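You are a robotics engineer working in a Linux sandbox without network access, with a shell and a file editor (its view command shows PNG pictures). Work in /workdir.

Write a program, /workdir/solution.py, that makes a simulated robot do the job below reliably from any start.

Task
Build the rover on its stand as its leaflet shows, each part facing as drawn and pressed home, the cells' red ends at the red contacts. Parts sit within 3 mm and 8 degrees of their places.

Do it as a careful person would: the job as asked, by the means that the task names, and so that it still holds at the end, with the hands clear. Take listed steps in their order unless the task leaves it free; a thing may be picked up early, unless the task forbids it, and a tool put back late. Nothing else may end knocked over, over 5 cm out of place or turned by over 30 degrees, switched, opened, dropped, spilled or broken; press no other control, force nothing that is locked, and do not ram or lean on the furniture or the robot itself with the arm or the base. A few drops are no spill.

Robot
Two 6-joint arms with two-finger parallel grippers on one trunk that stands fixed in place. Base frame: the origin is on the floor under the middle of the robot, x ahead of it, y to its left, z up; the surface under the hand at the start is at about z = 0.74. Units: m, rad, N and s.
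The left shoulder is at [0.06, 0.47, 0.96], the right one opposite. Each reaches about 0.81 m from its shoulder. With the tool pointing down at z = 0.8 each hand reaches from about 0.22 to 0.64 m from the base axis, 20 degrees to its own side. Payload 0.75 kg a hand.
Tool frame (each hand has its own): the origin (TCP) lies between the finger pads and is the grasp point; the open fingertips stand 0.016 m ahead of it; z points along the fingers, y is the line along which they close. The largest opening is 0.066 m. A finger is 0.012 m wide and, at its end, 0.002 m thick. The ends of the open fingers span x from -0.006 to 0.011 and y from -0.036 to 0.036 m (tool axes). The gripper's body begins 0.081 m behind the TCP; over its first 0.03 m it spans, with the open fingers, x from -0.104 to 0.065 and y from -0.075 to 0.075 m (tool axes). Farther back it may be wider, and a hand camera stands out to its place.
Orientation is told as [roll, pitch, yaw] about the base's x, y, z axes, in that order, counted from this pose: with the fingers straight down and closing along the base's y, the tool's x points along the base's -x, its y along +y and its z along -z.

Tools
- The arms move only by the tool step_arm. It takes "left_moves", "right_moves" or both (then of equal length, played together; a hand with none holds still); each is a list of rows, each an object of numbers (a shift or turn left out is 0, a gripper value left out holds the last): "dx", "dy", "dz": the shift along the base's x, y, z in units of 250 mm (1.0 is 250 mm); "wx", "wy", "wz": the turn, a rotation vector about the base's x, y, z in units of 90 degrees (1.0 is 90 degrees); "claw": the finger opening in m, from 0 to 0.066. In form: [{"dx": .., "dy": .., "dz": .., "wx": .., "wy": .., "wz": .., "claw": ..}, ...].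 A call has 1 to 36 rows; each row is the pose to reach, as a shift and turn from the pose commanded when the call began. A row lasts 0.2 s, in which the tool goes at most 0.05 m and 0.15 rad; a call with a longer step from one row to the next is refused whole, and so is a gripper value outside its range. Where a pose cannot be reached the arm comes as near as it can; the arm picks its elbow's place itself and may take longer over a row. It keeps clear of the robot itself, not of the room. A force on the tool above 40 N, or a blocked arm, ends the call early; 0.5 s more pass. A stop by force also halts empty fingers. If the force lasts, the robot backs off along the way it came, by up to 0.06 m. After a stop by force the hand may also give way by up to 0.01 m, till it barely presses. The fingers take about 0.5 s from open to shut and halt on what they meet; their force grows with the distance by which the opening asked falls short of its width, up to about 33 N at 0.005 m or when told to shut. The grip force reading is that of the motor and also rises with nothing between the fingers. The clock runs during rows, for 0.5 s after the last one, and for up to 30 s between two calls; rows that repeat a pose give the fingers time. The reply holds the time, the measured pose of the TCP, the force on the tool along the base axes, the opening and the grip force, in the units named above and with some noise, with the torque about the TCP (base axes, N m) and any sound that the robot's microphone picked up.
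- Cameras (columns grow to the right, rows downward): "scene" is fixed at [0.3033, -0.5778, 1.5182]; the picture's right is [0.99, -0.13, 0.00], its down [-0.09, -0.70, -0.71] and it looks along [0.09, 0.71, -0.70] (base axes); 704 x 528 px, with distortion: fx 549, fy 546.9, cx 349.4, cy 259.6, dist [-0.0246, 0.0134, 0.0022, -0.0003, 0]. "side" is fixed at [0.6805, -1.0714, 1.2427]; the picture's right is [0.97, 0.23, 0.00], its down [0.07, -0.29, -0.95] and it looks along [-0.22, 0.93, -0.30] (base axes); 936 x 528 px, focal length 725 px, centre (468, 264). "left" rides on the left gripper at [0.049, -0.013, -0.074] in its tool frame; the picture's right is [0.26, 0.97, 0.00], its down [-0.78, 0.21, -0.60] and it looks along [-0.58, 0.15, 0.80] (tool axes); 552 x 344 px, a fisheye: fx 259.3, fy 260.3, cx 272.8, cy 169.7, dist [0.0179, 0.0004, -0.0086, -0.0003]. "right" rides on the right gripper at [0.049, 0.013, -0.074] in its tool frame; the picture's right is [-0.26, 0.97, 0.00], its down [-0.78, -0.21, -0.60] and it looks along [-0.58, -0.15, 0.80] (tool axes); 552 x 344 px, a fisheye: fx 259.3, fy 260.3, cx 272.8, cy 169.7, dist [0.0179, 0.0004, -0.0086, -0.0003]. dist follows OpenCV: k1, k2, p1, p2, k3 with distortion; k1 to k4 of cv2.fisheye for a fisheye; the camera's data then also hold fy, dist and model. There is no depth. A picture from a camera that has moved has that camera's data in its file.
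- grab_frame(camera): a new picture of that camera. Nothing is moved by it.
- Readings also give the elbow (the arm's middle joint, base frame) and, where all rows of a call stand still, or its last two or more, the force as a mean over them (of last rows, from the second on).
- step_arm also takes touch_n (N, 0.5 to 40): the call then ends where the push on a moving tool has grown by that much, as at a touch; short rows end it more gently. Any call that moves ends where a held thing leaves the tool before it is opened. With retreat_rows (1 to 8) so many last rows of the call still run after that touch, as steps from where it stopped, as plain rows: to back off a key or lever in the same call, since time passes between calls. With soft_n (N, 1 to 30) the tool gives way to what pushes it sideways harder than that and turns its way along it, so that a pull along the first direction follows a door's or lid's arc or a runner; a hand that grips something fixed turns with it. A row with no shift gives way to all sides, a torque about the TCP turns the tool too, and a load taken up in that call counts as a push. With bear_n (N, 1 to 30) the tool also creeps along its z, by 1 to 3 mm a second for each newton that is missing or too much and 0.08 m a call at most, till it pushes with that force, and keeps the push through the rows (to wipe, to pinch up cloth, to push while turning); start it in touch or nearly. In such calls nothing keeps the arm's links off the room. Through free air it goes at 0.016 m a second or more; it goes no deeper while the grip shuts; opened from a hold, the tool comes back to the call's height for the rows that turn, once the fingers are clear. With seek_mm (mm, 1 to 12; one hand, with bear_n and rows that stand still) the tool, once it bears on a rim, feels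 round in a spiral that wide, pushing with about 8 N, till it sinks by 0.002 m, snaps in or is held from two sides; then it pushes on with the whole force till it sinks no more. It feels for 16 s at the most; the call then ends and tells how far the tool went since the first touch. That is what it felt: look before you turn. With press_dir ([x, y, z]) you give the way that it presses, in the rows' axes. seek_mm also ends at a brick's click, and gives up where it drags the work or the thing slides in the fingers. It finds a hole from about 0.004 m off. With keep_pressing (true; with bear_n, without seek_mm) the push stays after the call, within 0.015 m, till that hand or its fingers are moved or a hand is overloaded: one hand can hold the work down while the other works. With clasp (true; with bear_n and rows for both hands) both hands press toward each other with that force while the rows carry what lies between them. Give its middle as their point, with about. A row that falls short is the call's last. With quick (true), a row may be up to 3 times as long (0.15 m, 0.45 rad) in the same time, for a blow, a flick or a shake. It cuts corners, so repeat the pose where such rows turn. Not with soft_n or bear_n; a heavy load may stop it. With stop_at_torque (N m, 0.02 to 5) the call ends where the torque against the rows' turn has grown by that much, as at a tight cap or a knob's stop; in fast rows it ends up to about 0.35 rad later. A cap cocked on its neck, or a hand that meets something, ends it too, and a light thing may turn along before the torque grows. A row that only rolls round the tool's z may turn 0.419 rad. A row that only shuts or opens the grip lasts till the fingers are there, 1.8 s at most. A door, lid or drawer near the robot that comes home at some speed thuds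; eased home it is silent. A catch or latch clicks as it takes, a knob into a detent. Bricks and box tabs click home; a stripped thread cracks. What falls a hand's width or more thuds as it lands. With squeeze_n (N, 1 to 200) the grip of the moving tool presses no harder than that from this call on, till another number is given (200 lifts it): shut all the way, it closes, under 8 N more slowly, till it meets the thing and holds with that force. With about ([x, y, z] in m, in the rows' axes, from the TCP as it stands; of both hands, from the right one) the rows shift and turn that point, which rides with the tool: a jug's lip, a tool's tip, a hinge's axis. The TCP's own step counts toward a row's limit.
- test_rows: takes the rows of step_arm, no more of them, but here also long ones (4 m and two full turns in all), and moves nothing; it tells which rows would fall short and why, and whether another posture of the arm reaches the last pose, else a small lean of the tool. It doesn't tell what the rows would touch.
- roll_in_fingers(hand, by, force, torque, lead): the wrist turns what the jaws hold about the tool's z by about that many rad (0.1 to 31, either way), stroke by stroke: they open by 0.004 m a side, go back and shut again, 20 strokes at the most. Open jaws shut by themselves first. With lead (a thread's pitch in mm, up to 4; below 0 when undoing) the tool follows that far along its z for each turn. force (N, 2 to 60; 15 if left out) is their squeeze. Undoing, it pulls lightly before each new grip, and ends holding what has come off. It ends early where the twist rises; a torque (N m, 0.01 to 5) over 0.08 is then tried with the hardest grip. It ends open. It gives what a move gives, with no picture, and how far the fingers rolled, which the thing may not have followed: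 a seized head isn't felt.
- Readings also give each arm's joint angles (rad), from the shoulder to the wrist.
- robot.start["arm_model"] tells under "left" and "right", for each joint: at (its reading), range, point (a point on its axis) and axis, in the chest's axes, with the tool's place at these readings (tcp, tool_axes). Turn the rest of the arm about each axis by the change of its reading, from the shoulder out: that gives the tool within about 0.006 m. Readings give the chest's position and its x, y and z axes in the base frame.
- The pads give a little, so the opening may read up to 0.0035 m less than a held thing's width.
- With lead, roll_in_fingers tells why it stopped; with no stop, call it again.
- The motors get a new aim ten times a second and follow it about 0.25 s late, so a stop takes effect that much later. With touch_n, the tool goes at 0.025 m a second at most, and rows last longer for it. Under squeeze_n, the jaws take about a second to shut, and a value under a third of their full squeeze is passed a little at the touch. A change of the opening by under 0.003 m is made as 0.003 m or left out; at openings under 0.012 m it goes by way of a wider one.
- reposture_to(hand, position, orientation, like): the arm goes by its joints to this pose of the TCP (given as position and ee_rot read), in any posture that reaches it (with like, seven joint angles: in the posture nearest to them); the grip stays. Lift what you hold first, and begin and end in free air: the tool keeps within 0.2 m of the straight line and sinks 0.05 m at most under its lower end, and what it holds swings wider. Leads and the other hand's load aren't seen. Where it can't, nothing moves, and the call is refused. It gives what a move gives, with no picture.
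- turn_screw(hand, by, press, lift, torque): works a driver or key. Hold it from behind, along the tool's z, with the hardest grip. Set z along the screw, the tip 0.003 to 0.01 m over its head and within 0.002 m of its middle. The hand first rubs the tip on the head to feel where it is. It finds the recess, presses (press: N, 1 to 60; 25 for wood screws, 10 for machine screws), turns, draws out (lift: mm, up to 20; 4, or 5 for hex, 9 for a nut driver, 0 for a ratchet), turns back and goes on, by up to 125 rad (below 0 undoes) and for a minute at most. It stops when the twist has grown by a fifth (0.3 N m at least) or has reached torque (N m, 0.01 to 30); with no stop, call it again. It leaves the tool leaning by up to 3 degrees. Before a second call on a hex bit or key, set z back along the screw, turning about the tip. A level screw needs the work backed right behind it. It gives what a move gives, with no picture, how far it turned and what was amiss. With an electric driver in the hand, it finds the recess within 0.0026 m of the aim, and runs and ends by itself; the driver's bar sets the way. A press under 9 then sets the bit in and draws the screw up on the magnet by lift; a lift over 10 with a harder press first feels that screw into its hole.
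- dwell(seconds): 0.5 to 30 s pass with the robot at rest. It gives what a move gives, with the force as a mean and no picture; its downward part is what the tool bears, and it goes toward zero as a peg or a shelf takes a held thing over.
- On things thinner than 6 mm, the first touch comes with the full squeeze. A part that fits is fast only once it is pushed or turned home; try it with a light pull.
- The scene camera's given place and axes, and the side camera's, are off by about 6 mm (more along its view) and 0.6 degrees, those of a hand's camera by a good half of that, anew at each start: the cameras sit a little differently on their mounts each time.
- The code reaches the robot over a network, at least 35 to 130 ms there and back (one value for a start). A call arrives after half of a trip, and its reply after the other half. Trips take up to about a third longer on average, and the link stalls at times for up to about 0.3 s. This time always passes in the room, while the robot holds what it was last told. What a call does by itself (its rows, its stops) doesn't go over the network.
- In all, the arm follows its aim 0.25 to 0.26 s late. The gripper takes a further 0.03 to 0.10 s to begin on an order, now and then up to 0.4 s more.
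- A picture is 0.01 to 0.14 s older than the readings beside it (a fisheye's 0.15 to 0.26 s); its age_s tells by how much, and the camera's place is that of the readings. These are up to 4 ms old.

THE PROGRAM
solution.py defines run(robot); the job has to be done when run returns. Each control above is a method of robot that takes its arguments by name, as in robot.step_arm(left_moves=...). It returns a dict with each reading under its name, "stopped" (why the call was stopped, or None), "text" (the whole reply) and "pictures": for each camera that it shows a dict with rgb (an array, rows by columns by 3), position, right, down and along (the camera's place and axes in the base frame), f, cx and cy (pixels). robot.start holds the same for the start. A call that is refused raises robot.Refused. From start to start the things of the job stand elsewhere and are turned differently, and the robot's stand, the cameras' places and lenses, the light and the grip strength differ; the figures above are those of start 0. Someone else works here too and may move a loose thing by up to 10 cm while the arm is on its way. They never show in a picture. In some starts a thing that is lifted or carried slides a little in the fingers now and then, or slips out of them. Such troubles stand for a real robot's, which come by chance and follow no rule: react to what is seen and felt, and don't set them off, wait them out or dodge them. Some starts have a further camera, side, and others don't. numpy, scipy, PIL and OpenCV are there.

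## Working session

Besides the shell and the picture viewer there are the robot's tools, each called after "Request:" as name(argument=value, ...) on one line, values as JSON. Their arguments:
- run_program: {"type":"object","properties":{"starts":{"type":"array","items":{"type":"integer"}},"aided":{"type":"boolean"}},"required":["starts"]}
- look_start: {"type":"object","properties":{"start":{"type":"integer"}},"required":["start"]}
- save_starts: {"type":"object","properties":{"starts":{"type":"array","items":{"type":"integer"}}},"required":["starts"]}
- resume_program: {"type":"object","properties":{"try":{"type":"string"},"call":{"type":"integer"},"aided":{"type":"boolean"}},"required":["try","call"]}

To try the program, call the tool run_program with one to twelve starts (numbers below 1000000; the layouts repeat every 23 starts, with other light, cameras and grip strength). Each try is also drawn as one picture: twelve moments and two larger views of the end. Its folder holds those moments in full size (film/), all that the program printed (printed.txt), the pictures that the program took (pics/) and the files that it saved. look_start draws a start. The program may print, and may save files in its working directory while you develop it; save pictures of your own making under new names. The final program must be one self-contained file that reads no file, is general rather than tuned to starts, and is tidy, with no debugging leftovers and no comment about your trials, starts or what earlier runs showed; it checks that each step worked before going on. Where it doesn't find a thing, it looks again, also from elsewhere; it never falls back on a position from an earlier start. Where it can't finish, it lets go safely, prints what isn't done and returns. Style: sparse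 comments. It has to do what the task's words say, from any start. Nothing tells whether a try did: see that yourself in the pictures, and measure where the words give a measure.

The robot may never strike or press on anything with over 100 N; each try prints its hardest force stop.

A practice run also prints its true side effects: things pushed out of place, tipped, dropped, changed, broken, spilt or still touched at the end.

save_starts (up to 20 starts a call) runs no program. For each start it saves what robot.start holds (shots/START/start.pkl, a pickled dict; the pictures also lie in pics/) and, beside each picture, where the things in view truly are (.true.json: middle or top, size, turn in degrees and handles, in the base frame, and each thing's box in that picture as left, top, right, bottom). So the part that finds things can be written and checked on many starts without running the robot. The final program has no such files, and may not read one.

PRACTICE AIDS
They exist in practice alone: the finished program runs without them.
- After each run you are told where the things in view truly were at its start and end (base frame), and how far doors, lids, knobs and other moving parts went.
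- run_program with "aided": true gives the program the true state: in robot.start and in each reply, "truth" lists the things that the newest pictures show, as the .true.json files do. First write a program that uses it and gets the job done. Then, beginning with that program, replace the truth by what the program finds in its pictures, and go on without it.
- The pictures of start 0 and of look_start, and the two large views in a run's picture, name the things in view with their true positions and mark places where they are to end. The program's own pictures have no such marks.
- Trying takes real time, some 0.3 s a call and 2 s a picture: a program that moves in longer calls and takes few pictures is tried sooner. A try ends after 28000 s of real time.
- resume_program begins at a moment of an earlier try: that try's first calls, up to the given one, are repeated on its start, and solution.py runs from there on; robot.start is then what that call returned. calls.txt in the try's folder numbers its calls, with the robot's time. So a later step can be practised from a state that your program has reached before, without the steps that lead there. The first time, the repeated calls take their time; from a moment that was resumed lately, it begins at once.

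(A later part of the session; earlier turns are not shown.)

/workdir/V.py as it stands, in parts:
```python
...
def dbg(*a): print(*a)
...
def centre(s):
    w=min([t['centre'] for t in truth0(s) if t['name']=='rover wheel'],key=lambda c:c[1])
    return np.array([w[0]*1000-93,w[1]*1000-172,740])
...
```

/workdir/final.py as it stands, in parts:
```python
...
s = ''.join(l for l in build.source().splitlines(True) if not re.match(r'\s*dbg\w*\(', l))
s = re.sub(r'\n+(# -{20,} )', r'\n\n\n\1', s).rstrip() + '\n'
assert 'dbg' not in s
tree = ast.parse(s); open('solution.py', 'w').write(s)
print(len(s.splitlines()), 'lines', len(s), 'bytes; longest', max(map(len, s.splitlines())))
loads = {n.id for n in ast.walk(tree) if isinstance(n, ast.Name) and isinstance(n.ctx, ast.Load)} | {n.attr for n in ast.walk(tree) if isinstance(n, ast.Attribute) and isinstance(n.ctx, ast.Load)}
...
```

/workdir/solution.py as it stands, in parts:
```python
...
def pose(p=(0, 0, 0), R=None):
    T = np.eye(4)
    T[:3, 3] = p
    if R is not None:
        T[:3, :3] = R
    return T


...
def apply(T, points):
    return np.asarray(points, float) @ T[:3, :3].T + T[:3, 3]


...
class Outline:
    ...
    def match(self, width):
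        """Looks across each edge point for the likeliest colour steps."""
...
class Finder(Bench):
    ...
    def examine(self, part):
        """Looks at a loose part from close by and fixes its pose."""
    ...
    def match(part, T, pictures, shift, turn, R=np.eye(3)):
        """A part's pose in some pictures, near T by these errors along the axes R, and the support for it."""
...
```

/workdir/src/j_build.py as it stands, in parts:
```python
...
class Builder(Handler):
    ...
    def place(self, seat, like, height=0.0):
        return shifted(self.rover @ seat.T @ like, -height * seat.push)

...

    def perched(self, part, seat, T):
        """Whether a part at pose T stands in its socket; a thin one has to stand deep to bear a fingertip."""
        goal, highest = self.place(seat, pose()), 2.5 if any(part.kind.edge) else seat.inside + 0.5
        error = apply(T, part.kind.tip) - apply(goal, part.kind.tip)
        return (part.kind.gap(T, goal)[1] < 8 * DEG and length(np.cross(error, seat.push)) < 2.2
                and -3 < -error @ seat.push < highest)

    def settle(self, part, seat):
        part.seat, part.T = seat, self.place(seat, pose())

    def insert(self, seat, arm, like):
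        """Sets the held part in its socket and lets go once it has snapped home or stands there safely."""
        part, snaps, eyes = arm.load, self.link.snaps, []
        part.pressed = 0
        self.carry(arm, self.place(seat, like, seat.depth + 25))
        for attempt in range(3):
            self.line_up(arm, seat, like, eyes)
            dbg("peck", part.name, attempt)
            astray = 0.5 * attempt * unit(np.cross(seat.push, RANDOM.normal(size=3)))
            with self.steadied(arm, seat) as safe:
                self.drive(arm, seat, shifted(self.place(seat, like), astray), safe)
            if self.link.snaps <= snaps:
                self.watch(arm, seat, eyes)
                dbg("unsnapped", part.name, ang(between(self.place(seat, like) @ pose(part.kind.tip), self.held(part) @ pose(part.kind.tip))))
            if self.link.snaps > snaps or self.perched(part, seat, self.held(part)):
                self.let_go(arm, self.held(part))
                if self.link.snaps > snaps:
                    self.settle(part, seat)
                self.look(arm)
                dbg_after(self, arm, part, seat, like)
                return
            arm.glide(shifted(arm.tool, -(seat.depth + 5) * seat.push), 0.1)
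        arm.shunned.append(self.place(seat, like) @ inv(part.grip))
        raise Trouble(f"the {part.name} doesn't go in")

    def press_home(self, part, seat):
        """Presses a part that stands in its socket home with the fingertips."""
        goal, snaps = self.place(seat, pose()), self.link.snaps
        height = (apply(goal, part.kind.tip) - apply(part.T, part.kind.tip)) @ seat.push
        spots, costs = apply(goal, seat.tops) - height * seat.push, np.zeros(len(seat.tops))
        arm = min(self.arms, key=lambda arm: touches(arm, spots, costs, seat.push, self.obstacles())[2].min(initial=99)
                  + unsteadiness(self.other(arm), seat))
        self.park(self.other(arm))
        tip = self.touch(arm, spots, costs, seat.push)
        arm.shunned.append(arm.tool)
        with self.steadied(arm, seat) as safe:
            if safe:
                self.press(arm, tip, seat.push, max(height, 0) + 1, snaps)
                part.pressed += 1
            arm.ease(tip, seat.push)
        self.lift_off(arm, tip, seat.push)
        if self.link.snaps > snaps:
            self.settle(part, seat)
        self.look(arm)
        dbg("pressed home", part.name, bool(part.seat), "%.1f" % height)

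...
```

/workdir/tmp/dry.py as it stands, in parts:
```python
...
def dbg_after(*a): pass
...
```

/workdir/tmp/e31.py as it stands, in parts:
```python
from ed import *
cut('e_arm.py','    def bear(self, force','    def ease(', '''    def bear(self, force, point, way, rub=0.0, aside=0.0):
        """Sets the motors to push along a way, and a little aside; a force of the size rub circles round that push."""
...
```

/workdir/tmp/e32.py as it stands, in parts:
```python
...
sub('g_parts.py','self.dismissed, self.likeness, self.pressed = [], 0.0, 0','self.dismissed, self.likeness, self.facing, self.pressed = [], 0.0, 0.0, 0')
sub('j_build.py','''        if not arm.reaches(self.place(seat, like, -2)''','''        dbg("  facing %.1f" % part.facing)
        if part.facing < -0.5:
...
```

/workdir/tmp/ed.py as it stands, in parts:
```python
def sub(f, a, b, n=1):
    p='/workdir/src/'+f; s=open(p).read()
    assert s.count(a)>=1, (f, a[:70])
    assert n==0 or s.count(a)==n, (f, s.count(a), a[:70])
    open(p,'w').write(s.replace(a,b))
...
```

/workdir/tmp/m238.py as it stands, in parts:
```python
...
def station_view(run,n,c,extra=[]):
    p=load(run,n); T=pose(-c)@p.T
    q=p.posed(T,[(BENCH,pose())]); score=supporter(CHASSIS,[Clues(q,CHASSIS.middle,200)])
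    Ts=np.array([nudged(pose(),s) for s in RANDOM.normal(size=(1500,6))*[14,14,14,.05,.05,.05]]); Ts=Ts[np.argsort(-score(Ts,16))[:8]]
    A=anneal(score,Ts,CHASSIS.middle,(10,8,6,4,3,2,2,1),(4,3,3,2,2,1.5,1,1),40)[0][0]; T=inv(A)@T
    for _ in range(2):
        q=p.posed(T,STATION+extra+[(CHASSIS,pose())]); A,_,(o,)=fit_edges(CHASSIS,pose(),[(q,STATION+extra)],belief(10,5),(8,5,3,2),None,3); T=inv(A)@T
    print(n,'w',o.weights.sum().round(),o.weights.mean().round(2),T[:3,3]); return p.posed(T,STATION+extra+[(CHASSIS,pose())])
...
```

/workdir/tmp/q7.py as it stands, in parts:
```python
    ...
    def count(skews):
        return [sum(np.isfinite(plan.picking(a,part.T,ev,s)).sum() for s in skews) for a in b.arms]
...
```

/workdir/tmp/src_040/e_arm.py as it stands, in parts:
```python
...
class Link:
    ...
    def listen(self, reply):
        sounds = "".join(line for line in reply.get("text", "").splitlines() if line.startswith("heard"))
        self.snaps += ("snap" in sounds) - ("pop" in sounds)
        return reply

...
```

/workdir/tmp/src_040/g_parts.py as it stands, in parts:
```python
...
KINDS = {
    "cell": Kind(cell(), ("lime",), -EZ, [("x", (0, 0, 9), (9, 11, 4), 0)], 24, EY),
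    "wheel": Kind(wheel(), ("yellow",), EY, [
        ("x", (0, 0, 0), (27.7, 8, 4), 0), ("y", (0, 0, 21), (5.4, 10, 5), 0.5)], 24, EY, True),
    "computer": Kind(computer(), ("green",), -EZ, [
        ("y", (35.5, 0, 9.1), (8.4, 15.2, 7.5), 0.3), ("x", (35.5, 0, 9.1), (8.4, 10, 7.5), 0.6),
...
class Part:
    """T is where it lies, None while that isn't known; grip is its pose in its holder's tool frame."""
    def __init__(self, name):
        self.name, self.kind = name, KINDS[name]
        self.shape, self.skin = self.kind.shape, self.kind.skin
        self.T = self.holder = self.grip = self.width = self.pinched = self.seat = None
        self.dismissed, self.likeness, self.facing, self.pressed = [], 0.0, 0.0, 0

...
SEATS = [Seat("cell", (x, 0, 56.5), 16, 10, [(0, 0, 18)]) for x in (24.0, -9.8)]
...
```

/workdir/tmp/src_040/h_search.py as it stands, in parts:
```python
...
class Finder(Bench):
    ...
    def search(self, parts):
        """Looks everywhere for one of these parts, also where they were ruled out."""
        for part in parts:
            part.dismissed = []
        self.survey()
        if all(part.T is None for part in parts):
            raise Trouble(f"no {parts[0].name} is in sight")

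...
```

```bash
cd /workdir; python - <<'E'
import glob,re,numpy as np,collections
D=collections.defaultdict(list);L=[]
for f in sorted(glob.glob('/workdir/runs/02[6-9]*/dbg.txt')+glob.glob('/workdir/runs/03*/dbg.txt')):
    for l in open(f):
        m=re.search(r'after (.*?) (True|False) (\d) ([-\d.]+) \[(.*?)\] ([\d.]+)',l)
        if m and m[2]=='True':
            v=np.array(m[5].split(),float); D[m[1]].append(np.linalg.norm(v))
            if D[m[1]][-1]>2: L.append(f[14:27]+l[:110].rstrip())
for k,v in D.items():
    v=np.array(v); print('%-13s n %3d'%(k,len(v)),np.percentile(v,[50,90,99,100]).round(1),'>2:',(v>2).sum(),'>2.5:',(v>2.5).sum())
print('\n'.join(L))
E
grep -h -A3 "after .* False" runs/02[6-9]*/dbg.txt runs/03*/dbg.txt | grep "after\|lies" | cut -c1-100 | head -40; grep -n "def gap" -A8 src/g_parts.py; grep -n "class Missing" -A6 src/*.py; grep -n "def observer" -A22 src/f_bench.py; cat tmp/dd.sh; sed -n 1,40p mkresume.py
```

```text
cell          n 120 [0.7 1.3 2.  4.7] >2: 2 >2.5: 1
fuse          n  59 [0.8 1.3 1.6 1.7] >2: 0 >2.5: 0
lamp          n 112 [0.4 0.7 1.  1.2] >2: 0 >2.5: 0
computer      n  55 [0.3 0.6 1.  1.3] >2: 0 >2.5: 0
heat sink     n  57 [0.4 0.7 1.5 1.5] >2: 0 >2.5: 0
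motor board   n  57 [0.7 1.  1.2 1.3] >2: 0 >2.5: 0
scanner       n  58 [0.4 0.8 1.3 1.7] >2: 0 >2.5: 0
bumper        n  56 [1.2 1.8 2.9 3.6] >2: 4 >2.5: 1
range sensor  n  59 [0.5 0.8 2.  2.6] >2: 1 >2.5: 1
mast          n  57 [1.  2.4 2.9 3.1] >2: 9 >2.5: 5
wheel         n 229 [0.4 0.8 1.2 1.3] >2: 0 >2.5: 0
026_start110/1149 c756 p174 after mast True 1 0.90 [-1.  -1.9  0.3] 1.1 w [5.2] rss 475
027_start112/ 169 c86 p29 after cell True 2 1.02 [-0.4  0.7  1.9] 1.5 w [4.4 6.6] rss 448
027_start112/2266 c1420 p296 after mast True 2 0.67 [-1.1  1.3  1.3] 1.1 w [4.8 6.3] rss 459
027_start93/d1719 c1080 p241 after mast True 1 0.80 [-0.9 -2.1  0.3] 1.4 w [4.7] rss 560
028_start135/1141 c717 p170 after bumper True 2 1.55 [-1.9  0.1  1.4] 4.9 w [7.5 7.6] rss 482
028_start135/1332 c837 p194 after mast True 2 0.74 [ 0.5 -2.4  0.1] 1.2 w [4.1 6.1] rss 482
029_start143/1049 c669 p162 after mast True 2 0.51 [-1.8  0.9 -1.8] 2.8 w [3.9 5.1] rss 478
029_start148/ 202 c122 p39 after cell True 2 0.99 [1.2 1.3 4.4] 2.0 w [6.5 6.3] rss 478
029_start148/1073 c659 p164 after bumper True 2 1.31 [-0.3  0.3  3.6] 1.4 w [8.6 6.3] rss 487
029_start148/1173 c728 p178 after range sensor True 2 0.87 [-1.1  0.2  2.4] 2.8 w [4.5 5.6] rss 487
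029_start148/1286 c788 p191 after mast True 2 0.70 [-0.7  0.4  2.6] 2.6 w [4.9 5. ] rss 487
029_start151/1464 c902 p192 after mast True 2 0.63 [-1.1  2.2 -0.7] 1.9 w [2.5 4.9] rss 677
034_start181/1260 c749 p165 after mast True 2 0.72 [ 2.7 -1.4  0.3] 1.5 w [5.8 6. ] rss 466
035_start196/1246 c709 p162 after bumper True 2 1.27 [1.2 0.7 1.7] 4.1 w [7.7 6.5] rss 558
035_start206/1150 c672 p151 after bumper True 2 1.36 [-1.1  0.1  1.8] 3.9 w [7.9 6.6] rss 600
036_start204/1296 c778 p178 after mast True 2 0.58 [ 1.9 -1.8  0.6] 1.7 w [4.2 6.5] rss 473
 537 c318 p79 after lamp False 2 0.81 [ 0.1 -0.2  1. ] 1.0 w [6.7 7.6] rss 458
 549 c323 p81 lies lamp 1.1 0.4 0
 930 c604 p144 after bumper False 2 1.35 [-0.3  0.4  1.9] 1.9 w [6.5 7.2] rss 475
 943 c611 p147 lies bumper 1.9 0.5 0
 902 c531 p122 after lamp False 2 0.76 [0.1 0.7 1.4] 0.1 w [6.3 6.8] rss 459
 913 c536 p124 lies lamp 1.4 0.7 0
2011 c1256 p264 after bumper False 2 0.69 [ 0.6 -0.1  2.4] 3.0 w [5.7 5.3] rss 459
2027 c1263 p267 lies bumper 1.5 0.2 0
 926 c562 p136 after computer False 1 0.91 [-0.4  0.2  1.2] 0.8 w [3.6] rss 560
 938 c567 p138 lies computer 1.2 0.4 0
 470 c285 p69 after lamp False 2 0.78 [0.1 0.1 1.5] 0.9 w [6.7 6.7] rss 484
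 484 c291 p71 lies lamp 1.3 1.2 0
 823 c465 p110 after lamp False 2 0.75 [ 0.6 -0.2  1. ] 0.6 w [7.  6.6] rss 644
 832 c470 p112 lies lamp 1.0 0.6 0
1000 c578 p136 after computer False 1 0.82 [ 0.  -0.8  1.6] 0.8 w [3.8] rss 644
1012 c583 p138 lies computer 0.9 0.8 0
1271 c699 p148 after fuse False 2 0.77 [0.3 0.1 1.6] 2.6 w [4.3 5.2] rss 463
1283 c704 p150 lies fuse 1.6 2.4 0
 848 c530 p132 after heat sink False 2 0.96 [0.4 0.2 0.9] 1.0 w [3.  3.8] rss 482
 859 c535 p134 lies heat sink 1.1 0.6 0
 425 c252 p73 after lamp False 2 0.71 [ 0.6 -0.1  1.6] 1.1 w [7.1 6.3] rss 488
 435 c257 p75 lies lamp 1.1 1.4 0
 633 c375 p87 after lamp False 2 0.83 [0.2 0.4 1.5] 0.8 w [7.2 7.4] rss 470
 645 c380 p89 lies lamp 0.9 0.4 0
1064 c592 p159 after computer False 1 0.60 [-0.2  0.2  1.2] 1.0 w [3.7] rss 607
1077 c597 p161 lies computer 0.9 0.3 0
 704 c435 p107 after motor board False 2 0.84 [-0.   0.3  1.9] 0.5 w [5.2 4.5] rss 452
 718 c440 p109 lies motor board 1.8 0.5 0
1162 c735 p166 after wheel False 2 0.87 [-0.7 -3.  -1.9] 5.5 w [6.3 5.4] rss 466
1175 c740 p168 lies wheel 3.5 6.0 0
 407 c241 p64 after lamp False 2 0.79 [0.2 0.3 1.6] 0.4 w [6.7 7.1] rss 463
 418 c246 p66 lies lamp 1.1 0.2 0
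 468 c281 p67 after lamp False 2 0.60 [ 0.1 -0.3  1. ] 0.6 w [6.3 6.4] rss 444
 480 c286 p69 lies lamp 1.1 1.5 0
1077 c616 p142 after motor board False 2 0.76 [ 0.6 -0.5  1.9] 0.4 w [5.  4.5] rss 598
1091 c621 p144 lies motor board 2.3 0.5 0
 753 c465 p107 after computer False 2 1.29 [-0.4  0.2  0.9] 0.5 w [4.8 4.7] rss 466
 766 c470 p109 lies computer 1.3 0.5 0
 581 c355 p92 after heat sink False 2 1.21 [-0.6 -0.   1.4] 0.3 w [4.4 2.9] rss 466
 594 c360 p94 lies heat sink 1.5 0.6 0
50:    def gap(self, A, B):
51-        """Shift of the middle and turn from pose A to pose B, symmetry aside."""
52-        traces = np.einsum("ij,kij->k", A[:3, :3].T @ B[:3, :3], self.symmetries[:, :3, :3])
53-        turn = np.arccos(np.clip((traces.max() - 1) / 2, -1, 1))
54-        if self.round:
55-            cosine = (A[:3, :3] @ self.axis) @ (B[:3, :3] @ self.axis)
56-            turn = np.arccos(min(1, abs(cosine) if len(self.symmetries) > 24 else max(cosine, -1)))
57-        return np.linalg.norm(apply(A, self.shape.middle) - apply(B, self.shape.middle)), turn
58-
src/h_search.py:10:class Missing(Trouble):
src/h_search.py-11-    """A part isn't where it was thought to be."""
src/h_search.py-12-
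src/h_search.py-13-    def __init__(self, part, why):
src/h_search.py-14-        super().__init__(f"the {part.name} {why}")
src/h_search.py-15-        self.part = part
src/h_search.py-16-
#!/bin/bash
# dd.sh RUN PIC : dry run into tmp/d_RUN.txt
cd /workdir; OMP_NUM_THREADS=1 timeout 560 python -u tmp/dry.py $1 $2 2>&1 | grep -v "  eyes" | cut -c1-160 > tmp/d_$1.txt
# mkresume.py RUN CALL body.py : solution.py that rebuilds the bench as it was after that call and runs experiment(b)
import sys,base64; sys.path.insert(0,'/workdir')
from V import *
import build
run,c,body=sys.argv[1],int(sys.argv[2]),sys.argv[3]; L=Log(run)
n=sum(1 for k,r in L.calls[:c] if r is None)-1; steps=[r for k,r in L.calls[:c] if r is not None]
e={k:v for k,v in L.pics[n].items() if k not in('jpg','truth','data')}; s0=start(L.n%23)
S=dict(e=e,arms=L.D['arms'],aims=L.D['aims'][len(steps)],first={k:s0[k] for k in ('arm_model','chest position','chest axes')},last=steps[-1])
tail='''
import base64
STATE = pickle.loads(base64.b64decode(%r))
def _run(robot):
    robot.start = {**STATE["first"], **STATE["last"], **robot.start}; e = STATE["e"]
    b = Builder(robot, [Part(x.name) for x in SEATS]); b.margin = 20; b.easel = list(zip((LEAFLET, LEAFLET_FOOT), e["easel"])); b.rover = e["rover"]; b.scene_camera = e["scene"]
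    for k, (a, d) in enumerate(zip(b.arms, STATE["arms"])):
        a.chain = Chain(2 * k - 1, d["shoulder"], d["heading"]); c = a.calibration = Calibration(a.chain); S = d["sightings"]; c.add(*S[0]); c.sightings = list(S[:-1]); c.add(*S[-1]); c.add(*c.sightings.pop()); a.mount = d["mount"]; a.aim = STATE["aims"][k]
    a = b.arms[0]; R = rot(-a.chain.heading * EZ); origin = pose(a.motors.shoulder - R @ a.chain.shoulder, R)
    b.walls.append((Shape([box("blind", (PEDESTAL[0] - 300, 0), (300, 620), (600, PEDESTAL[1]))], 100), inv(origin)))
    for p, s, (n, T, h, grip, seated) in zip(b.parts, SEATS, e["parts"]):
        p.T, p.grip, p.seat = T, grip, s if seated else None
        if h: p.holder = b.arms[h == "right"]; p.holder.load = p; p.width = p.holder.gap + 1; p.likeness = 1
    experiment(b)
''' % base64.b64encode(pickle.dumps(S))
s=build.source()+'\n\n'+open('t_dev.py').read().replace('r["t"] > 3600','r["t"] > 6000')+tail+open(body).read()
open('solution.py','w').write(s); compile(s,'solution.py','exec'); print(len(s))
```

```bash
cd /workdir/tmp; python - <<'E'
from ed import *
sub('j_build.py','''    def perched(self, part, seat, T):''','''    def height(self, part, seat, T):
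        """How far a part at pose T still has to go into its socket."""
        return (apply(self.place(seat, pose()), part.kind.tip) - apply(T, part.kind.tip)) @ seat.push

    def perched(self, part, seat, T):''')
sub('j_build.py','''and -3 < -error @ seat.push < highest)''','''and -3 < self.height(part, seat, T) < highest)''')
sub('j_build.py','''    def insert(self, seat, arm, like):''','''    def check_home(self, part, seat, snaps):
        """Takes a part for home if it has snapped since that count, unless a close look shows it standing high."""
        views = [view for view in (self.look(arm, part) for arm in self.arms) if view.sighted]
        if self.link.snaps <= snaps:
            return
        if views and not part.doubted:
            seen = self.match(part, self.place(seat, pose()), views, 2, 3)[0]
            if self.height(part, seat, seen) > 1.8:
                with contextlib.suppress(Missing):
                    self.examine(part)
                    if self.height(part, seat, part.T) > 2.5:
                        part.doubted = True
                        return
        self.settle(part, seat)

    def insert(self, seat, arm, like):''')
sub('j_build.py','''                if self.link.snaps > snaps:
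                    self.settle(part, seat)
                self.look(arm)
                dbg_after(self, arm, part, seat, like)
                return
''','''                return self.check_home(part, seat, snaps)
''')
sub('j_build.py','''        goal, snaps = self.place(seat, pose()), self.link.snaps
        height = (apply(goal, part.kind.tip) - apply(part.T, part.kind.tip)) @ seat.push
''','''        goal, height, snaps = self.place(seat, pose()), self.height(part, seat, part.T), self.link.snaps
''')
sub('j_build.py','''        if self.link.snaps > snaps:
            self.settle(part, seat)
        self.look(arm)
        dbg("pressed home"''','''        self.check_home(part, seat, snaps)
        dbg("pressed home"''')
sub('g_parts.py','''self.dismissed, self.likeness, self.facing, self.pressed = [], 0.0, 0.0, 0''','''self.dismissed, self.likeness, self.facing, self.pressed, self.doubted = [], 0.0, 0.0, 0, False''')
sub('e_arm.py','''("snap" in sounds) - ("pop" in sounds)''','''sounds.count("snap") - sounds.count("pop")''')
E
cd ..; python final.py; diff tmp/final_040.py solution.py; grep -n "def observer" -A22 solution.py; grep -n "\.height\b" solution.py
cat > tmp/u247.py <<'E'
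import sys; sys.path.insert(0,'/workdir'); sys.path.insert(0,'/workdir/tmp')
from m238 import *
import types
print({k:round(float(np.abs(apply(K.symmetries[:,None][:,0][0],K.tip)-np.array([apply(S,K.tip) for S in K.symmetries])).max()),2) for k,K in KINDS.items()})
run='040_start247'; c=centre(247); cells=[(KINDS['cell'].shape,s.T) for s in SEATS[:2]]; seat=SEATS[2]
P={n:station_view(run,n,c,cells) for n in (308,336,428,600)}
class B(Builder):
    def __init__(s): s.rover=pose(); s.arms=['a']; s.link=types.SimpleNamespace(snaps=1); s.walls=[0]; s.queue=[308,428,336,600]
    def look(s,arm,*but):
        p=P[s.queue.pop(0)]; p.sighted=True; return p
    def observer(s,*a,**k): return 'a'
b=B(); part=Part('fuse'); part.T=seat.T; b.check_home(part,seat,0)
print('seat',part.seat,'doubted',part.doubted,'height',b.height(part,seat,part.T),'perched',b.perched(part,seat,part.T),b.queue)
E
OMP_NUM_THREADS=1 timeout 100 python tmp/u247.py
```

```text
2914 lines 152011 bytes; longest 130
unused 2906 run
unused local ending slack
unused local ending arm
undefined set()
1020c1020
<         self.snaps += ("snap" in sounds) - ("pop" in sounds)
---
>         self.snaps += sounds.count("snap") - sounds.count("pop")
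1761c1761
<         self.dismissed, self.likeness, self.facing, self.pressed = [], 0.0, 0.0, 0
---
>         self.dismissed, self.likeness, self.facing, self.pressed, self.doubted = [], 0.0, 0.0, 0, False
2779a2780,2783
>     def height(self, part, seat, T):
>         """How far a part at pose T still has to go into its socket."""
>         return (apply(self.place(seat, pose()), part.kind.tip) - apply(T, part.kind.tip)) @ seat.push
> 
2785c2789
<                 and -3 < -error @ seat.push < highest)
---
>                 and -3 < self.height(part, seat, T) < highest)
2789a2794,2808
>     def check_home(self, part, seat, snaps):
>         """Takes a part for home if it has snapped since that count, unless a close look shows it standing high."""
>         views = [view for view in (self.look(arm, part) for arm in self.arms) if view.sighted]
>         if self.link.snaps <= snaps:
>             return
>         if views and not part.doubted:
>             seen = self.match(part, self.place(seat, pose()), views, 2, 3)[0]
>             if self.height(part, seat, seen) > 1.8:
>                 with contextlib.suppress(Missing):
>                     self.examine(part)
>                     if self.height(part, seat, part.T) > 2.5:
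>                         part.doubted = True
>                         return
>         self.settle(part, seat)
> 
2804,2807c2823
<                 if self.link.snaps > snaps:
<                     self.settle(part, seat)
<                 self.look(arm)
<                 return
---
>                 return self.check_home(part, seat, snaps)
2814,2815c2830
<         goal, snaps = self.place(seat, pose()), self.link.snaps
<         height = (apply(goal, part.kind.tip) - apply(part.T, part.kind.tip)) @ seat.push
---
>         goal, height, snaps = self.place(seat, pose()), self.height(part, seat, part.T), self.link.snaps
2828,2830c2843
<         if self.link.snaps > snaps:
<             self.settle(part, seat)
<         self.look(arm)
---
>         self.check_home(part, seat, snaps)
1928:    def observer(self, spot, distance, **wishes):
1929-        """Brings the hand that has the better view of a spot there."""
1930-        costs = [self.viewpoints(arm, spot, distance, **wishes)[1][0] + 1.5 * self.parked(arm) + 100 * bool(arm.load)
1931-                 for arm in self.arms]
1932-        arm = self.arms[np.argmin(costs)]
1933-        self.park(self.other(arm))
1934-        self.go_to_view(arm, spot, distance, **wishes)
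1935-        return arm
1936-
1937-    def survey(self, near=None, pictures=()):
1938-        """Looks for the parts whose place isn't known: round a spot first, then all over the bench."""
1939-        rounds = [(LOOKOUTS, 75, MAT), (np.array(LOOKOUTS[::-1]) * 1.1 + (15, 0), 55, TABLE)]
1940-        if near is not None:
1941-            near = np.clip(near[:2], *MAT)
1942-            rounds.insert(0, (near + np.outer((-1, 1), (0, 40)), 65, np.clip(near + np.outer((-1, 1), (180, 180)), *TABLE)))
1943-        margin, self.margin = self.margin, 45
1944-        for spots, elevation, corners in rounds:
1945-            pictures = list(pictures)
1946-            for spot in spots:
1947-                try:
1948-                    arm = self.observer(np.r_[spot, 10], 290, elevation=elevation, unlike=[p.T[:3, 3] for p in pictures[-1:]])
1949-                    pictures.append(self.look(arm))
1950-                except Trouble:
2789:                and -3 < self.height(part, seat, T) < highest)
2801:            if self.height(part, seat, seen) > 1.8:
2804:                    if self.height(part, seat, part.T) > 2.5:
2830:        goal, height, snaps = self.place(seat, pose()), self.height(part, seat, part.T), self.link.snaps
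{'cell': 0.0, 'wheel': 0.0, 'computer': 0.0, 'bumper': 0.0, 'motor board': 0.0, 'range sensor': 0.0, 'fuse': 0.0, 'heat sink': 0.0, 'lamp': 0.0, 'scanner': 0.0, 'mast': 0.0}
308 w 123.0 0.3 [-26.4   -9.41 162.83]
336 w 404.0 0.47 [-14.91 144.7  181.83]
428 w 503.0 0.45 [  14.06 -170.99  151.78]
600 w 276.0 0.25 [ 148.52 -111.89  157.82]
examine fuse [0.63 0.61 0.57] [np.float64(0.4660627252028383)] (np.float64(4.993549024826232), np.float64(0.052405923048554306))
seat None doubted True height 4.2751631388780496 perched False [600]
```

```bash
cd /workdir; cp solution.py tmp/final_041.py; rm -rf tmp/src_041; cp -r src tmp/src_041; grep -c "dbg\|open(\|pickle" solution.py; pgrep -fa "tmp/" | head
```

```text
0
```

Request:
run_program(starts=[250,251,252,253,254,255,256,257,258])

```text
start 250: the program ran to its end; ended at 1570 s after 973 calls; force stops 0; side effects: none; picture: runs/041_start250/film.png
truly, at the start (base frame, m): rover wheel middle [0.555, 0.189, 0.771], turned 0.0 degrees; rover wheel middle [0.555, 0.143, 0.771], turned 0.0 degrees; rover wheel middle [0.555, 0.097, 0.771], turned 0.0 degrees; rover wheel middle [0.555, 0.051, 0.771], turned 0.0 degrees; rover cell middle [0.347, 0.04, 0.753], turned -90.0 degrees; rover cell middle [0.387, 0.04, 0.753], turned -90.0 degrees; rover computer middle [0.431, 0.236, 0.748], turned -78.0 degrees; rover heat sink middle [0.508, -0.22, 0.748], turned 137.0 degrees; motor board middle [0.493, 0.013, 0.752], turned 128.0 degrees; rover fuse middle [0.303, -0.213, 0.743], turned -151.0 degrees; rover lamp middle [0.696, -0.404, 0.752], turned 6.0 degrees; rover lamp middle [0.277, -0.255, 0.752], turned 177.0 degrees; laser scanner middle [0.302, -0.043, 0.758], turned -23.0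 degrees; camera mast middle [0.402, -0.24, 0.749], turned 33.0 degrees; range sensor middle [0.492, -0.409, 0.749], turned -62.0 degrees; rover bumper middle [0.59, -0.191, 0.75], turned 148.0 degrees
truly, at the end (base frame, m): rover wheel middle [0.417, -0.063, 0.78], turned 0.0 degrees; rover wheel middle [0.521, -0.063, 0.78], turned 0.0 degrees; rover wheel middle [0.418, -0.177, 0.78], turned -180.0 degrees; rover wheel middle [0.522, -0.177, 0.78], turned 0.0 degrees; rover cell middle [0.453, -0.12, 0.805], turned -90.0 degrees; rover cell middle [0.487, -0.12, 0.805], turned -91.0 degrees; rover computer middle [0.47, -0.12, 0.829], turned -90.0 degrees; rover heat sink middle [0.476, -0.12, 0.832], turned 90.0 degrees; motor board middle [0.443, -0.12, 0.833], turned -90.0 degrees; rover fuse middle [0.527, -0.149, 0.806], turned -88.0 degrees; rover lamp middle [0.403, -0.089, 0.808], turned -79.0 degrees; rover lamp middle [0.404, -0.151, 0.808], turned 103.0 degrees; laser scanner middle [0.55, -0.12, 0.823], turned -111.0 degrees; camera mast middle [0.402, -0.12, 0.847], turned -90.0 degrees; range sensor middle [0.375, -0.12, 0.814], turned -90.0 degrees; rover bumper middle [0.358, -0.121, 0.806], turned 91.0 degrees

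start 251: the program ran to its end; ended at 1453 s after 880 calls; force stops 0; side effects: none; picture: runs/041_start251/film.png
truly, at the start (base frame, m): rover wheel middle [0.555, 0.289, 0.771], turned 0.0 degrees; rover wheel middle [0.555, 0.243, 0.771], turned 0.0 degrees; rover wheel middle [0.555, 0.197, 0.771], turned 0.0 degrees; rover wheel middle [0.555, 0.151, 0.771], turned 0.0 degrees; rover cell middle [0.347, 0.14, 0.753], turned -90.0 degrees; rover cell middle [0.387, 0.14, 0.753], turned -90.0 degrees; rover computer middle [0.468, 0.277, 0.748], turned 24.0 degrees; rover heat sink middle [0.333, 0.283, 0.748], turned 142.0 degrees; motor board middle [0.47, -0.096, 0.752], turned 119.0 degrees; rover fuse middle [0.473, 0.065, 0.743], turned 55.0 degrees; rover lamp middle [0.499, -0.352, 0.752], turned -153.0 degrees; rover lamp middle [0.283, -0.16, 0.752], turned -155.0 degrees; laser scanner middle [0.527, -0.228, 0.758], turned -164.0 degrees; camera mast middle [0.442, -0.176, 0.751], turned -13.0 degrees; range sensor middle [0.31, -0.377, 0.747], turned 155.0 degrees; rover bumper middle [0.307, -0.073, 0.75], turned -90.0 degrees
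truly, at the end (base frame, m): rover wheel middle [0.418, 0.037, 0.78], turned 0.0 degrees; rover wheel middle [0.522, 0.037, 0.78], turned 0.0 degrees; rover wheel middle [0.418, -0.077, 0.78], turned -180.0 degrees; rover wheel middle [0.522, -0.077, 0.78], turned 0.0 degrees; rover cell middle [0.453, -0.02, 0.805], turned -90.0 degrees; rover cell middle [0.487, -0.02, 0.805], turned -91.0 degrees; rover computer middle [0.47, -0.02, 0.829], turned -90.0 degrees; rover heat sink middle [0.476, -0.02, 0.832], turned 180.0 degrees; motor board middle [0.443, -0.02, 0.833], turned -89.0 degrees; rover fuse middle [0.527, -0.05, 0.806], turned -89.0 degrees; rover lamp middle [0.404, 0.011, 0.808], turned 83.0 degrees; rover lamp middle [0.404, -0.051, 0.808], turned 47.0 degrees; laser scanner middle [0.55, -0.02, 0.823], turned -66.0 degrees; camera mast middle [0.403, -0.02, 0.847], turned -91.0 degrees; range sensor middle [0.375, -0.02, 0.814], turned -91.0 degrees; rover bumper middle [0.358, -0.02, 0.806], turned -90.0 degrees

start 252: the program ran to its end; ended at 2220 s after 1269 calls; force stops 0; side effects: none; picture: runs/041_start252/film.png
truly, at the start (base frame, m): rover wheel middle [0.555, 0.289, 0.771], turned 0.0 degrees; rover wheel middle [0.555, 0.243, 0.771], turned 0.0 degrees; rover wheel middle [0.555, 0.197, 0.771], turned 0.0 degrees; rover wheel middle [0.555, 0.151, 0.771], turned 0.0 degrees; rover cell middle [0.347, 0.14, 0.753], turned -90.0 degrees; rover cell middle [0.387, 0.14, 0.753], turned -90.0 degrees; rover computer middle [0.308, 0.324, 0.748], turned -161.0 degrees; rover heat sink middle [0.635, -0.042, 0.748], turned -162.0 degrees; motor board middle [0.61, -0.294, 0.752], turned -99.0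 degrees; rover fuse middle [0.551, -0.452, 0.743], turned 146.0 degrees; rover lamp middle [0.643, -0.35, 0.752], turned 10.0 degrees; rover lamp middle [0.53, -0.403, 0.752], turned -72.0 degrees; laser scanner middle [0.382, -0.114, 0.758], turned -52.0 degrees; camera mast middle [0.347, -0.285, 0.749], turned -73.0 degrees; range sensor middle [0.366, -0.37, 0.747], turned -157.0 degrees; rover bumper middle [0.304, -0.056, 0.75], turned 95.0 degrees
truly, at the end (base frame, m): rover wheel middle [0.418, 0.037, 0.78], turned 0.0 degrees; rover wheel middle [0.522, 0.037, 0.78], turned 0.0 degrees; rover wheel middle [0.418, -0.077, 0.78], turned 0.0 degrees; rover wheel middle [0.522, -0.077, 0.78], turned 180.0 degrees; rover cell middle [0.453, -0.02, 0.805], turned -91.0 degrees; rover cell middle [0.487, -0.02, 0.805], turned -90.0 degrees; rover computer middle [0.47, -0.02, 0.829], turned -90.0 degrees; rover heat sink middle [0.476, -0.02, 0.832], turned -179.0 degrees; motor board middle [0.443, -0.02, 0.833], turned -90.0 degrees; rover lamp middle [0.404, 0.011, 0.808], turned 23.0 degrees; rover lamp middle [0.404, -0.051, 0.808], turned 139.0 degrees; laser scanner middle [0.55, -0.02, 0.823], turned -18.0 degrees; camera mast middle [0.402, -0.02, 0.847], turned -88.0 degrees; range sensor middle [0.375, -0.02, 0.814], turned -90.0 degrees; rover bumper middle [0.358, -0.02, 0.806], turned -91.0 degrees; boot stick middle [0.35, -0.544, 0.762], turned -90.0 degrees

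start 253: the program ran to its end; ended at 1519 s after 909 calls; force stops 0; side effects: none; picture: runs/041_start253/film.png
truly, at the start (base frame, m): rover wheel middle [0.555, 0.439, 0.771], turned 0.0 degrees; rover wheel middle [0.555, 0.393, 0.771], turned 0.0 degrees; rover wheel middle [0.555, 0.347, 0.771], turned 0.0 degrees; rover wheel middle [0.555, 0.301, 0.771], turned 0.0 degrees; rover cell middle [0.347, 0.29, 0.753], turned -90.0 degrees; rover cell middle [0.387, 0.29, 0.753], turned -90.0 degrees; rover computer middle [0.407, 0.452, 0.755], turned -121.0 degrees; rover heat sink middle [0.475, 0.059, 0.748], turned -136.0 degrees; motor board middle [0.412, 0.023, 0.752], turned 110.0 degrees; rover fuse middle [0.473, -0.225, 0.743], turned -89.0 degrees; rover lamp middle [0.302, 0.065, 0.752], turned 10.0 degrees; rover lamp middle [0.639, -0.219, 0.752], turned 109.0 degrees; laser scanner middle [0.288, 0.163, 0.758], turned 95.0 degrees; camera mast middle [0.439, -0.124, 0.751], turned -9.0 degrees; range sensor middle [0.324, -0.044, 0.747], turned 17.0 degrees; rover bumper middle [0.33, -0.179, 0.75], turned -114.0 degrees
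truly, at the end (base frame, m): rover wheel middle [0.418, 0.187, 0.78], turned 0.0 degrees; rover wheel middle [0.522, 0.187, 0.78], turned -180.0 degrees; rover wheel middle [0.418, 0.073, 0.78], turned -180.0 degrees; rover wheel middle [0.522, 0.073, 0.78], turned 0.0 degrees; rover cell middle [0.453, 0.13, 0.805], turned -90.0 degrees; rover cell middle [0.487, 0.13, 0.806], turned -90.0 degrees; rover computer middle [0.47, 0.13, 0.829], turned -90.0 degrees; rover heat sink middle [0.476, 0.13, 0.832], turned 180.0 degrees; motor board middle [0.443, 0.13, 0.833], turned -90.0 degrees; rover fuse middle [0.527, 0.101, 0.806], turned -90.0 degrees; rover lamp middle [0.404, 0.099, 0.808], turned -71.0 degrees; rover lamp middle [0.404, 0.161, 0.808], turned -150.0 degrees; laser scanner middle [0.55, 0.13, 0.823], turned -18.0 degrees; camera mast middle [0.402, 0.13, 0.847], turned -88.0 degrees; range sensor middle [0.375, 0.13, 0.814], turned -90.0 degrees; rover bumper middle [0.358, 0.13, 0.806], turned 91.0 degrees

start 254: the program ran to its end; ended at 2278 s after 1284 calls; force stops 0; side effects: none; picture: runs/041_start254/film.png
truly, at the start (base frame, m): rover wheel middle [0.555, 0.289, 0.771], turned 0.0 degrees; rover wheel middle [0.555, 0.243, 0.771], turned 0.0 degrees; rover wheel middle [0.555, 0.197, 0.771], turned 0.0 degrees; rover wheel middle [0.555, 0.151, 0.771], turned 0.0 degrees; rover cell middle [0.347, 0.14, 0.753], turned -90.0 degrees; rover cell middle [0.387, 0.14, 0.753], turned -90.0 degrees; rover computer middle [0.447, 0.237, 0.755], turned 137.0 degrees; rover heat sink middle [0.366, 0.307, 0.748], turned 55.0 degrees; motor board middle [0.477, -0.089, 0.752], turned -152.0 degrees;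 rover fuse middle [0.449, 0.082, 0.743], turned -91.0 degrees; rover lamp middle [0.617, -0.002, 0.752], turned 134.0 degrees; rover lamp middle [0.584, -0.427, 0.752], turned -130.0 degrees; laser scanner middle [0.372, -0.117, 0.758], turned 22.0 degrees; camera mast middle [0.642, 0.091, 0.749], turned -12.0 degrees; range sensor middle [0.676, -0.232, 0.747], turned 15.0 degrees; rover bumper middle [0.445, -0.424, 0.75], turned -34.0 degrees
truly, at the end (base frame, m): rover wheel middle [0.418, 0.037, 0.78], turned 0.0 degrees; rover wheel middle [0.522, 0.037, 0.78], turned 0.0 degrees; rover wheel middle [0.418, -0.077, 0.78], turned 0.0 degrees; rover wheel middle [0.522, -0.077, 0.78], turned -180.0 degrees; rover cell middle [0.453, -0.02, 0.805], turned -89.0 degrees; rover cell middle [0.487, -0.02, 0.805], turned -90.0 degrees; rover computer middle [0.47, -0.02, 0.829], turned -89.0 degrees; rover heat sink middle [0.476, -0.02, 0.832], turned 91.0 degrees; motor board middle [0.443, -0.02, 0.833], turned -89.0 degrees; rover fuse middle [0.527, -0.049, 0.807], turned -87.0 degrees; rover lamp middle [0.404, -0.051, 0.808], turned 74.0 degrees; rover lamp middle [0.404, 0.011, 0.808], turned 23.0 degrees; laser scanner middle [0.55, -0.02, 0.823], turned -43.0 degrees; camera mast middle [0.403, -0.02, 0.847], turned -92.0 degrees; range sensor middle [0.375, -0.021, 0.814], turned -90.0 degrees; rover bumper middle [0.358, -0.021, 0.806], turned -89.0 degrees

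start 255: the program ran to its end; ended at 1961 s after 1154 calls; force stops 0; side effects: none; picture: runs/041_start255/film.png
truly, at the start (base frame, m): rover wheel middle [0.555, 0.339, 0.771], turned 0.0 degrees; rover wheel middle [0.555, 0.293, 0.771], turned 0.0 degrees; rover wheel middle [0.555, 0.247, 0.771], turned 0.0 degrees; rover wheel middle [0.555, 0.201, 0.771], turned 0.0 degrees; rover cell middle [0.347, 0.19, 0.753], turned -90.0 degrees; rover cell middle [0.387, 0.19, 0.753], turned -90.0 degrees; rover computer middle [0.456, 0.139, 0.748], turned -177.0 degrees; rover heat sink middle [0.472, -0.058, 0.748], turned -48.0 degrees; motor board middle [0.629, 0.059, 0.752], turned 99.0 degrees; rover fuse middle [0.315, 0.102, 0.743], turned 165.0 degrees; rover lamp middle [0.402, -0.067, 0.752], turned -23.0 degrees; rover lamp middle [0.524, -0.359, 0.752], turned 115.0 degrees; laser scanner middle [0.293, -0.184, 0.758], turned 16.0 degrees; camera mast middle [0.419, -0.253, 0.751], turned -92.0 degrees; range sensor middle [0.598, -0.146, 0.757], turned 160.0 degrees; rover bumper middle [0.39, -0.341, 0.75], turned -31.0 degrees
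truly, at the end (base frame, m): rover wheel middle [0.418, 0.087, 0.78], turned 0.0 degrees; rover wheel middle [0.522, 0.087, 0.78], turned 0.0 degrees; rover wheel middle [0.418, -0.027, 0.78], turned 180.0 degrees; rover wheel middle [0.522, -0.027, 0.78], turned 0.0 degrees; rover cell middle [0.453, 0.03, 0.806], turned -91.0 degrees; rover cell middle [0.487, 0.03, 0.805], turned -89.0 degrees; rover computer middle [0.47, 0.03, 0.829], turned -91.0 degrees; rover heat sink middle [0.476, 0.03, 0.832], turned 0.0 degrees; motor board middle [0.443, 0.03, 0.833], turned -90.0 degrees; rover fuse middle [0.527, 0.001, 0.806], turned 89.0 degrees; rover lamp middle [0.404, -0.001, 0.808], turned -72.0 degrees; rover lamp middle [0.404, 0.061, 0.808], turned 19.0 degrees; laser scanner middle [0.55, 0.03, 0.823], turned 59.0 degrees; camera mast middle [0.403, 0.03, 0.847], turned -89.0 degrees; range sensor middle [0.375, 0.03, 0.814], turned -90.0 degrees; rover bumper middle [0.358, 0.03, 0.806], turned -89.0 degrees

start 256: the program ran to its end; ended at 1879 s after 1145 calls; force stops 0; side effects: none; picture: runs/041_start256/film.png
truly, at the start (base frame, m): rover wheel middle [0.555, 0.289, 0.771], turned 0.0 degrees; rover wheel middle [0.555, 0.243, 0.771], turned 0.0 degrees; rover wheel middle [0.555, 0.197, 0.771], turned 0.0 degrees; rover wheel middle [0.555, 0.151, 0.771], turned 0.0 degrees; rover cell middle [0.347, 0.14, 0.753], turned -90.0 degrees; rover cell middle [0.387, 0.14, 0.753], turned -90.0 degrees; rover computer middle [0.464, 0.239, 0.753], turned -153.0 degrees; rover heat sink middle [0.637, 0.126, 0.748], turned -76.0 degrees; motor board middle [0.327, -0.115, 0.752], turned -34.0 degrees; rover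 fuse middle [0.523, -0.241, 0.743], turned -102.0 degrees; rover lamp middle [0.297, -0.386, 0.752], turned 41.0 degrees; rover lamp middle [0.508, -0.368, 0.752], turned -54.0 degrees; laser scanner middle [0.455, 0.104, 0.758], turned 47.0 degrees; camera mast middle [0.653, -0.021, 0.749], turned -64.0 degrees; range sensor middle [0.629, -0.098, 0.747], turned 137.0 degrees; rover bumper middle [0.543, -0.159, 0.754], turned -65.0 degrees
truly, at the end (base frame, m): rover wheel middle [0.418, 0.037, 0.78], turned 0.0 degrees; rover wheel middle [0.522, 0.037, 0.78], turned 0.0 degrees; rover wheel middle [0.418, -0.077, 0.78], turned 0.0 degrees; rover wheel middle [0.522, -0.077, 0.78], turned 0.0 degrees; rover cell middle [0.453, -0.02, 0.805], turned -90.0 degrees; rover cell middle [0.487, -0.02, 0.806], turned -90.0 degrees; rover computer middle [0.47, -0.02, 0.829], turned -89.0 degrees; rover heat sink middle [0.476, -0.02, 0.832], turned -179.0 degrees; motor board middle [0.443, -0.02, 0.833], turned -90.0 degrees; rover fuse middle [0.527, -0.049, 0.806], turned 89.0 degrees; rover lamp middle [0.404, 0.011, 0.808], turned -140.0 degrees; rover lamp middle [0.404, -0.051, 0.808], turned -160.0 degrees; laser scanner middle [0.55, -0.02, 0.823], turned 41.0 degrees; camera mast middle [0.403, -0.02, 0.847], turned -89.0 degrees; range sensor middle [0.375, -0.021, 0.814], turned -89.0 degrees; rover bumper middle [0.358, -0.021, 0.806], turned 90.0 degrees

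start 257: the program ran to its end; ended at 1674 s after 1009 calls; force stops 0; side effects: none; picture: runs/041_start257/film.png
truly, at the start (base frame, m): rover wheel middle [0.505, 0.239, 0.771], turned 0.0 degrees; rover wheel middle [0.505, 0.193, 0.771], turned 0.0 degrees; rover wheel middle [0.505, 0.147, 0.771], turned 0.0 degrees; rover wheel middle [0.505, 0.101, 0.771], turned 0.0 degrees; rover cell middle [0.297, 0.09, 0.753], turned -90.0 degrees; rover cell middle [0.337, 0.09, 0.753], turned -90.0 degrees; rover computer middle [0.305, 0.189, 0.756], turned -23.0 degrees; rover heat sink middle [0.432, 0.084, 0.748], turned 22.0 degrees; motor board middle [0.662, -0.378, 0.752], turned -84.0 degrees; rover fuse middle [0.417, -0.437, 0.743], turned 12.0 degrees; rover lamp middle [0.518, -0.341, 0.756], turned 157.0 degrees; rover lamp middle [0.572, -0.339, 0.752], turned -24.0 degrees; laser scanner middle [0.296, -0.18, 0.758], turned 123.0 degrees; camera mast middle [0.33, -0.424, 0.749], turned -36.0 degrees; range sensor middle [0.364, -0.345, 0.747], turned -23.0 degrees; rover bumper middle [0.361, -0.234, 0.75], turned -88.0 degrees
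truly, at the end (base frame, m): rover wheel middle [0.367, -0.013, 0.78], turned 0.0 degrees; rover wheel middle [0.471, -0.013, 0.78], turned 0.0 degrees; rover wheel middle [0.368, -0.127, 0.78], turned 0.0 degrees; rover wheel middle [0.472, -0.127, 0.78], turned 0.0 degrees; rover cell middle [0.403, -0.07, 0.806], turned -90.0 degrees; rover cell middle [0.437, -0.07, 0.805], turned -90.0 degrees; rover computer middle [0.42, -0.07, 0.829], turned -89.0 degrees; rover heat sink middle [0.426, -0.07, 0.832], turned -89.0 degrees; motor board middle [0.393, -0.071, 0.833], turned -90.0 degrees; rover fuse middle [0.477, -0.1, 0.806], turned -90.0 degrees; rover lamp middle [0.354, -0.101, 0.808], turned -49.0 degrees; rover lamp middle [0.354, -0.039, 0.808], turned 75.0 degrees; laser scanner middle [0.5, -0.07, 0.823], turned 11.0 degrees; camera mast middle [0.352, -0.07, 0.847], turned -90.0 degrees; range sensor middle [0.325, -0.07, 0.814], turned -90.0 degrees; rover bumper middle [0.308, -0.071, 0.806], turned 90.0 degrees

start 258: the program ran to its end; ended at 1436 s after 926 calls; force stops 0; side effects: none; picture: runs/041_start258/film.png
truly, at the start (base frame, m): rover wheel middle [0.555, 0.339, 0.771], turned 0.0 degrees; rover wheel middle [0.555, 0.293, 0.771], turned 0.0 degrees; rover wheel middle [0.555, 0.247, 0.771], turned 0.0 degrees; rover wheel middle [0.555, 0.201, 0.771], turned 0.0 degrees; rover cell middle [0.347, 0.19, 0.753], turned -90.0 degrees; rover cell middle [0.387, 0.19, 0.753], turned -90.0 degrees; rover computer middle [0.425, 0.321, 0.758], turned 154.0 degrees; rover heat sink middle [0.674, 0.333, 0.748], turned 44.0 degrees; motor board middle [0.42, -0.065, 0.752], turned -53.0 degrees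; rover fuse middle [0.504, -0.067, 0.743], turned 135.0 degrees; rover lamp middle [0.659, -0.229, 0.752], turned 134.0 degrees; rover lamp middle [0.529, -0.119, 0.747], turned 89.0 degrees; laser scanner middle [0.619, -0.094, 0.758], turned 101.0 degrees; camera mast middle [0.344, -0.329, 0.749], turned -96.0 degrees; range sensor middle [0.593, -0.297, 0.751], turned 126.0 degrees; rover bumper middle [0.341, -0.04, 0.75], turned -23.0 degrees
truly, at the end (base frame, m): rover wheel middle [0.418, 0.087, 0.78], turned 0.0 degrees; rover wheel middle [0.522, 0.087, 0.78], turned 0.0 degrees; rover wheel middle [0.419, -0.027, 0.78], turned -180.0 degrees; rover wheel middle [0.523, -0.027, 0.78], turned 0.0 degrees; rover cell middle [0.453, 0.03, 0.805], turned -91.0 degrees; rover cell middle [0.487, 0.03, 0.805], turned -90.0 degrees; rover computer middle [0.47, 0.03, 0.829], turned -90.0 degrees; rover heat sink middle [0.476, 0.03, 0.832], turned 0.0 degrees; motor board middle [0.443, 0.03, 0.833], turned -90.0 degrees; rover fuse middle [0.528, 0.001, 0.806], turned -91.0 degrees; rover lamp middle [0.404, 0.061, 0.808], turned 173.0 degrees; rover lamp middle [0.405, -0.001, 0.808], turned -117.0 degrees; laser scanner middle [0.55, 0.03, 0.823], turned 129.0 degrees; camera mast middle [0.403, 0.03, 0.847], turned -90.0 degrees; range sensor middle [0.375, 0.03, 0.814], turned -90.0 degrees; rover bumper middle [0.358, 0.03, 0.806], turned -89.0 degrees
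```

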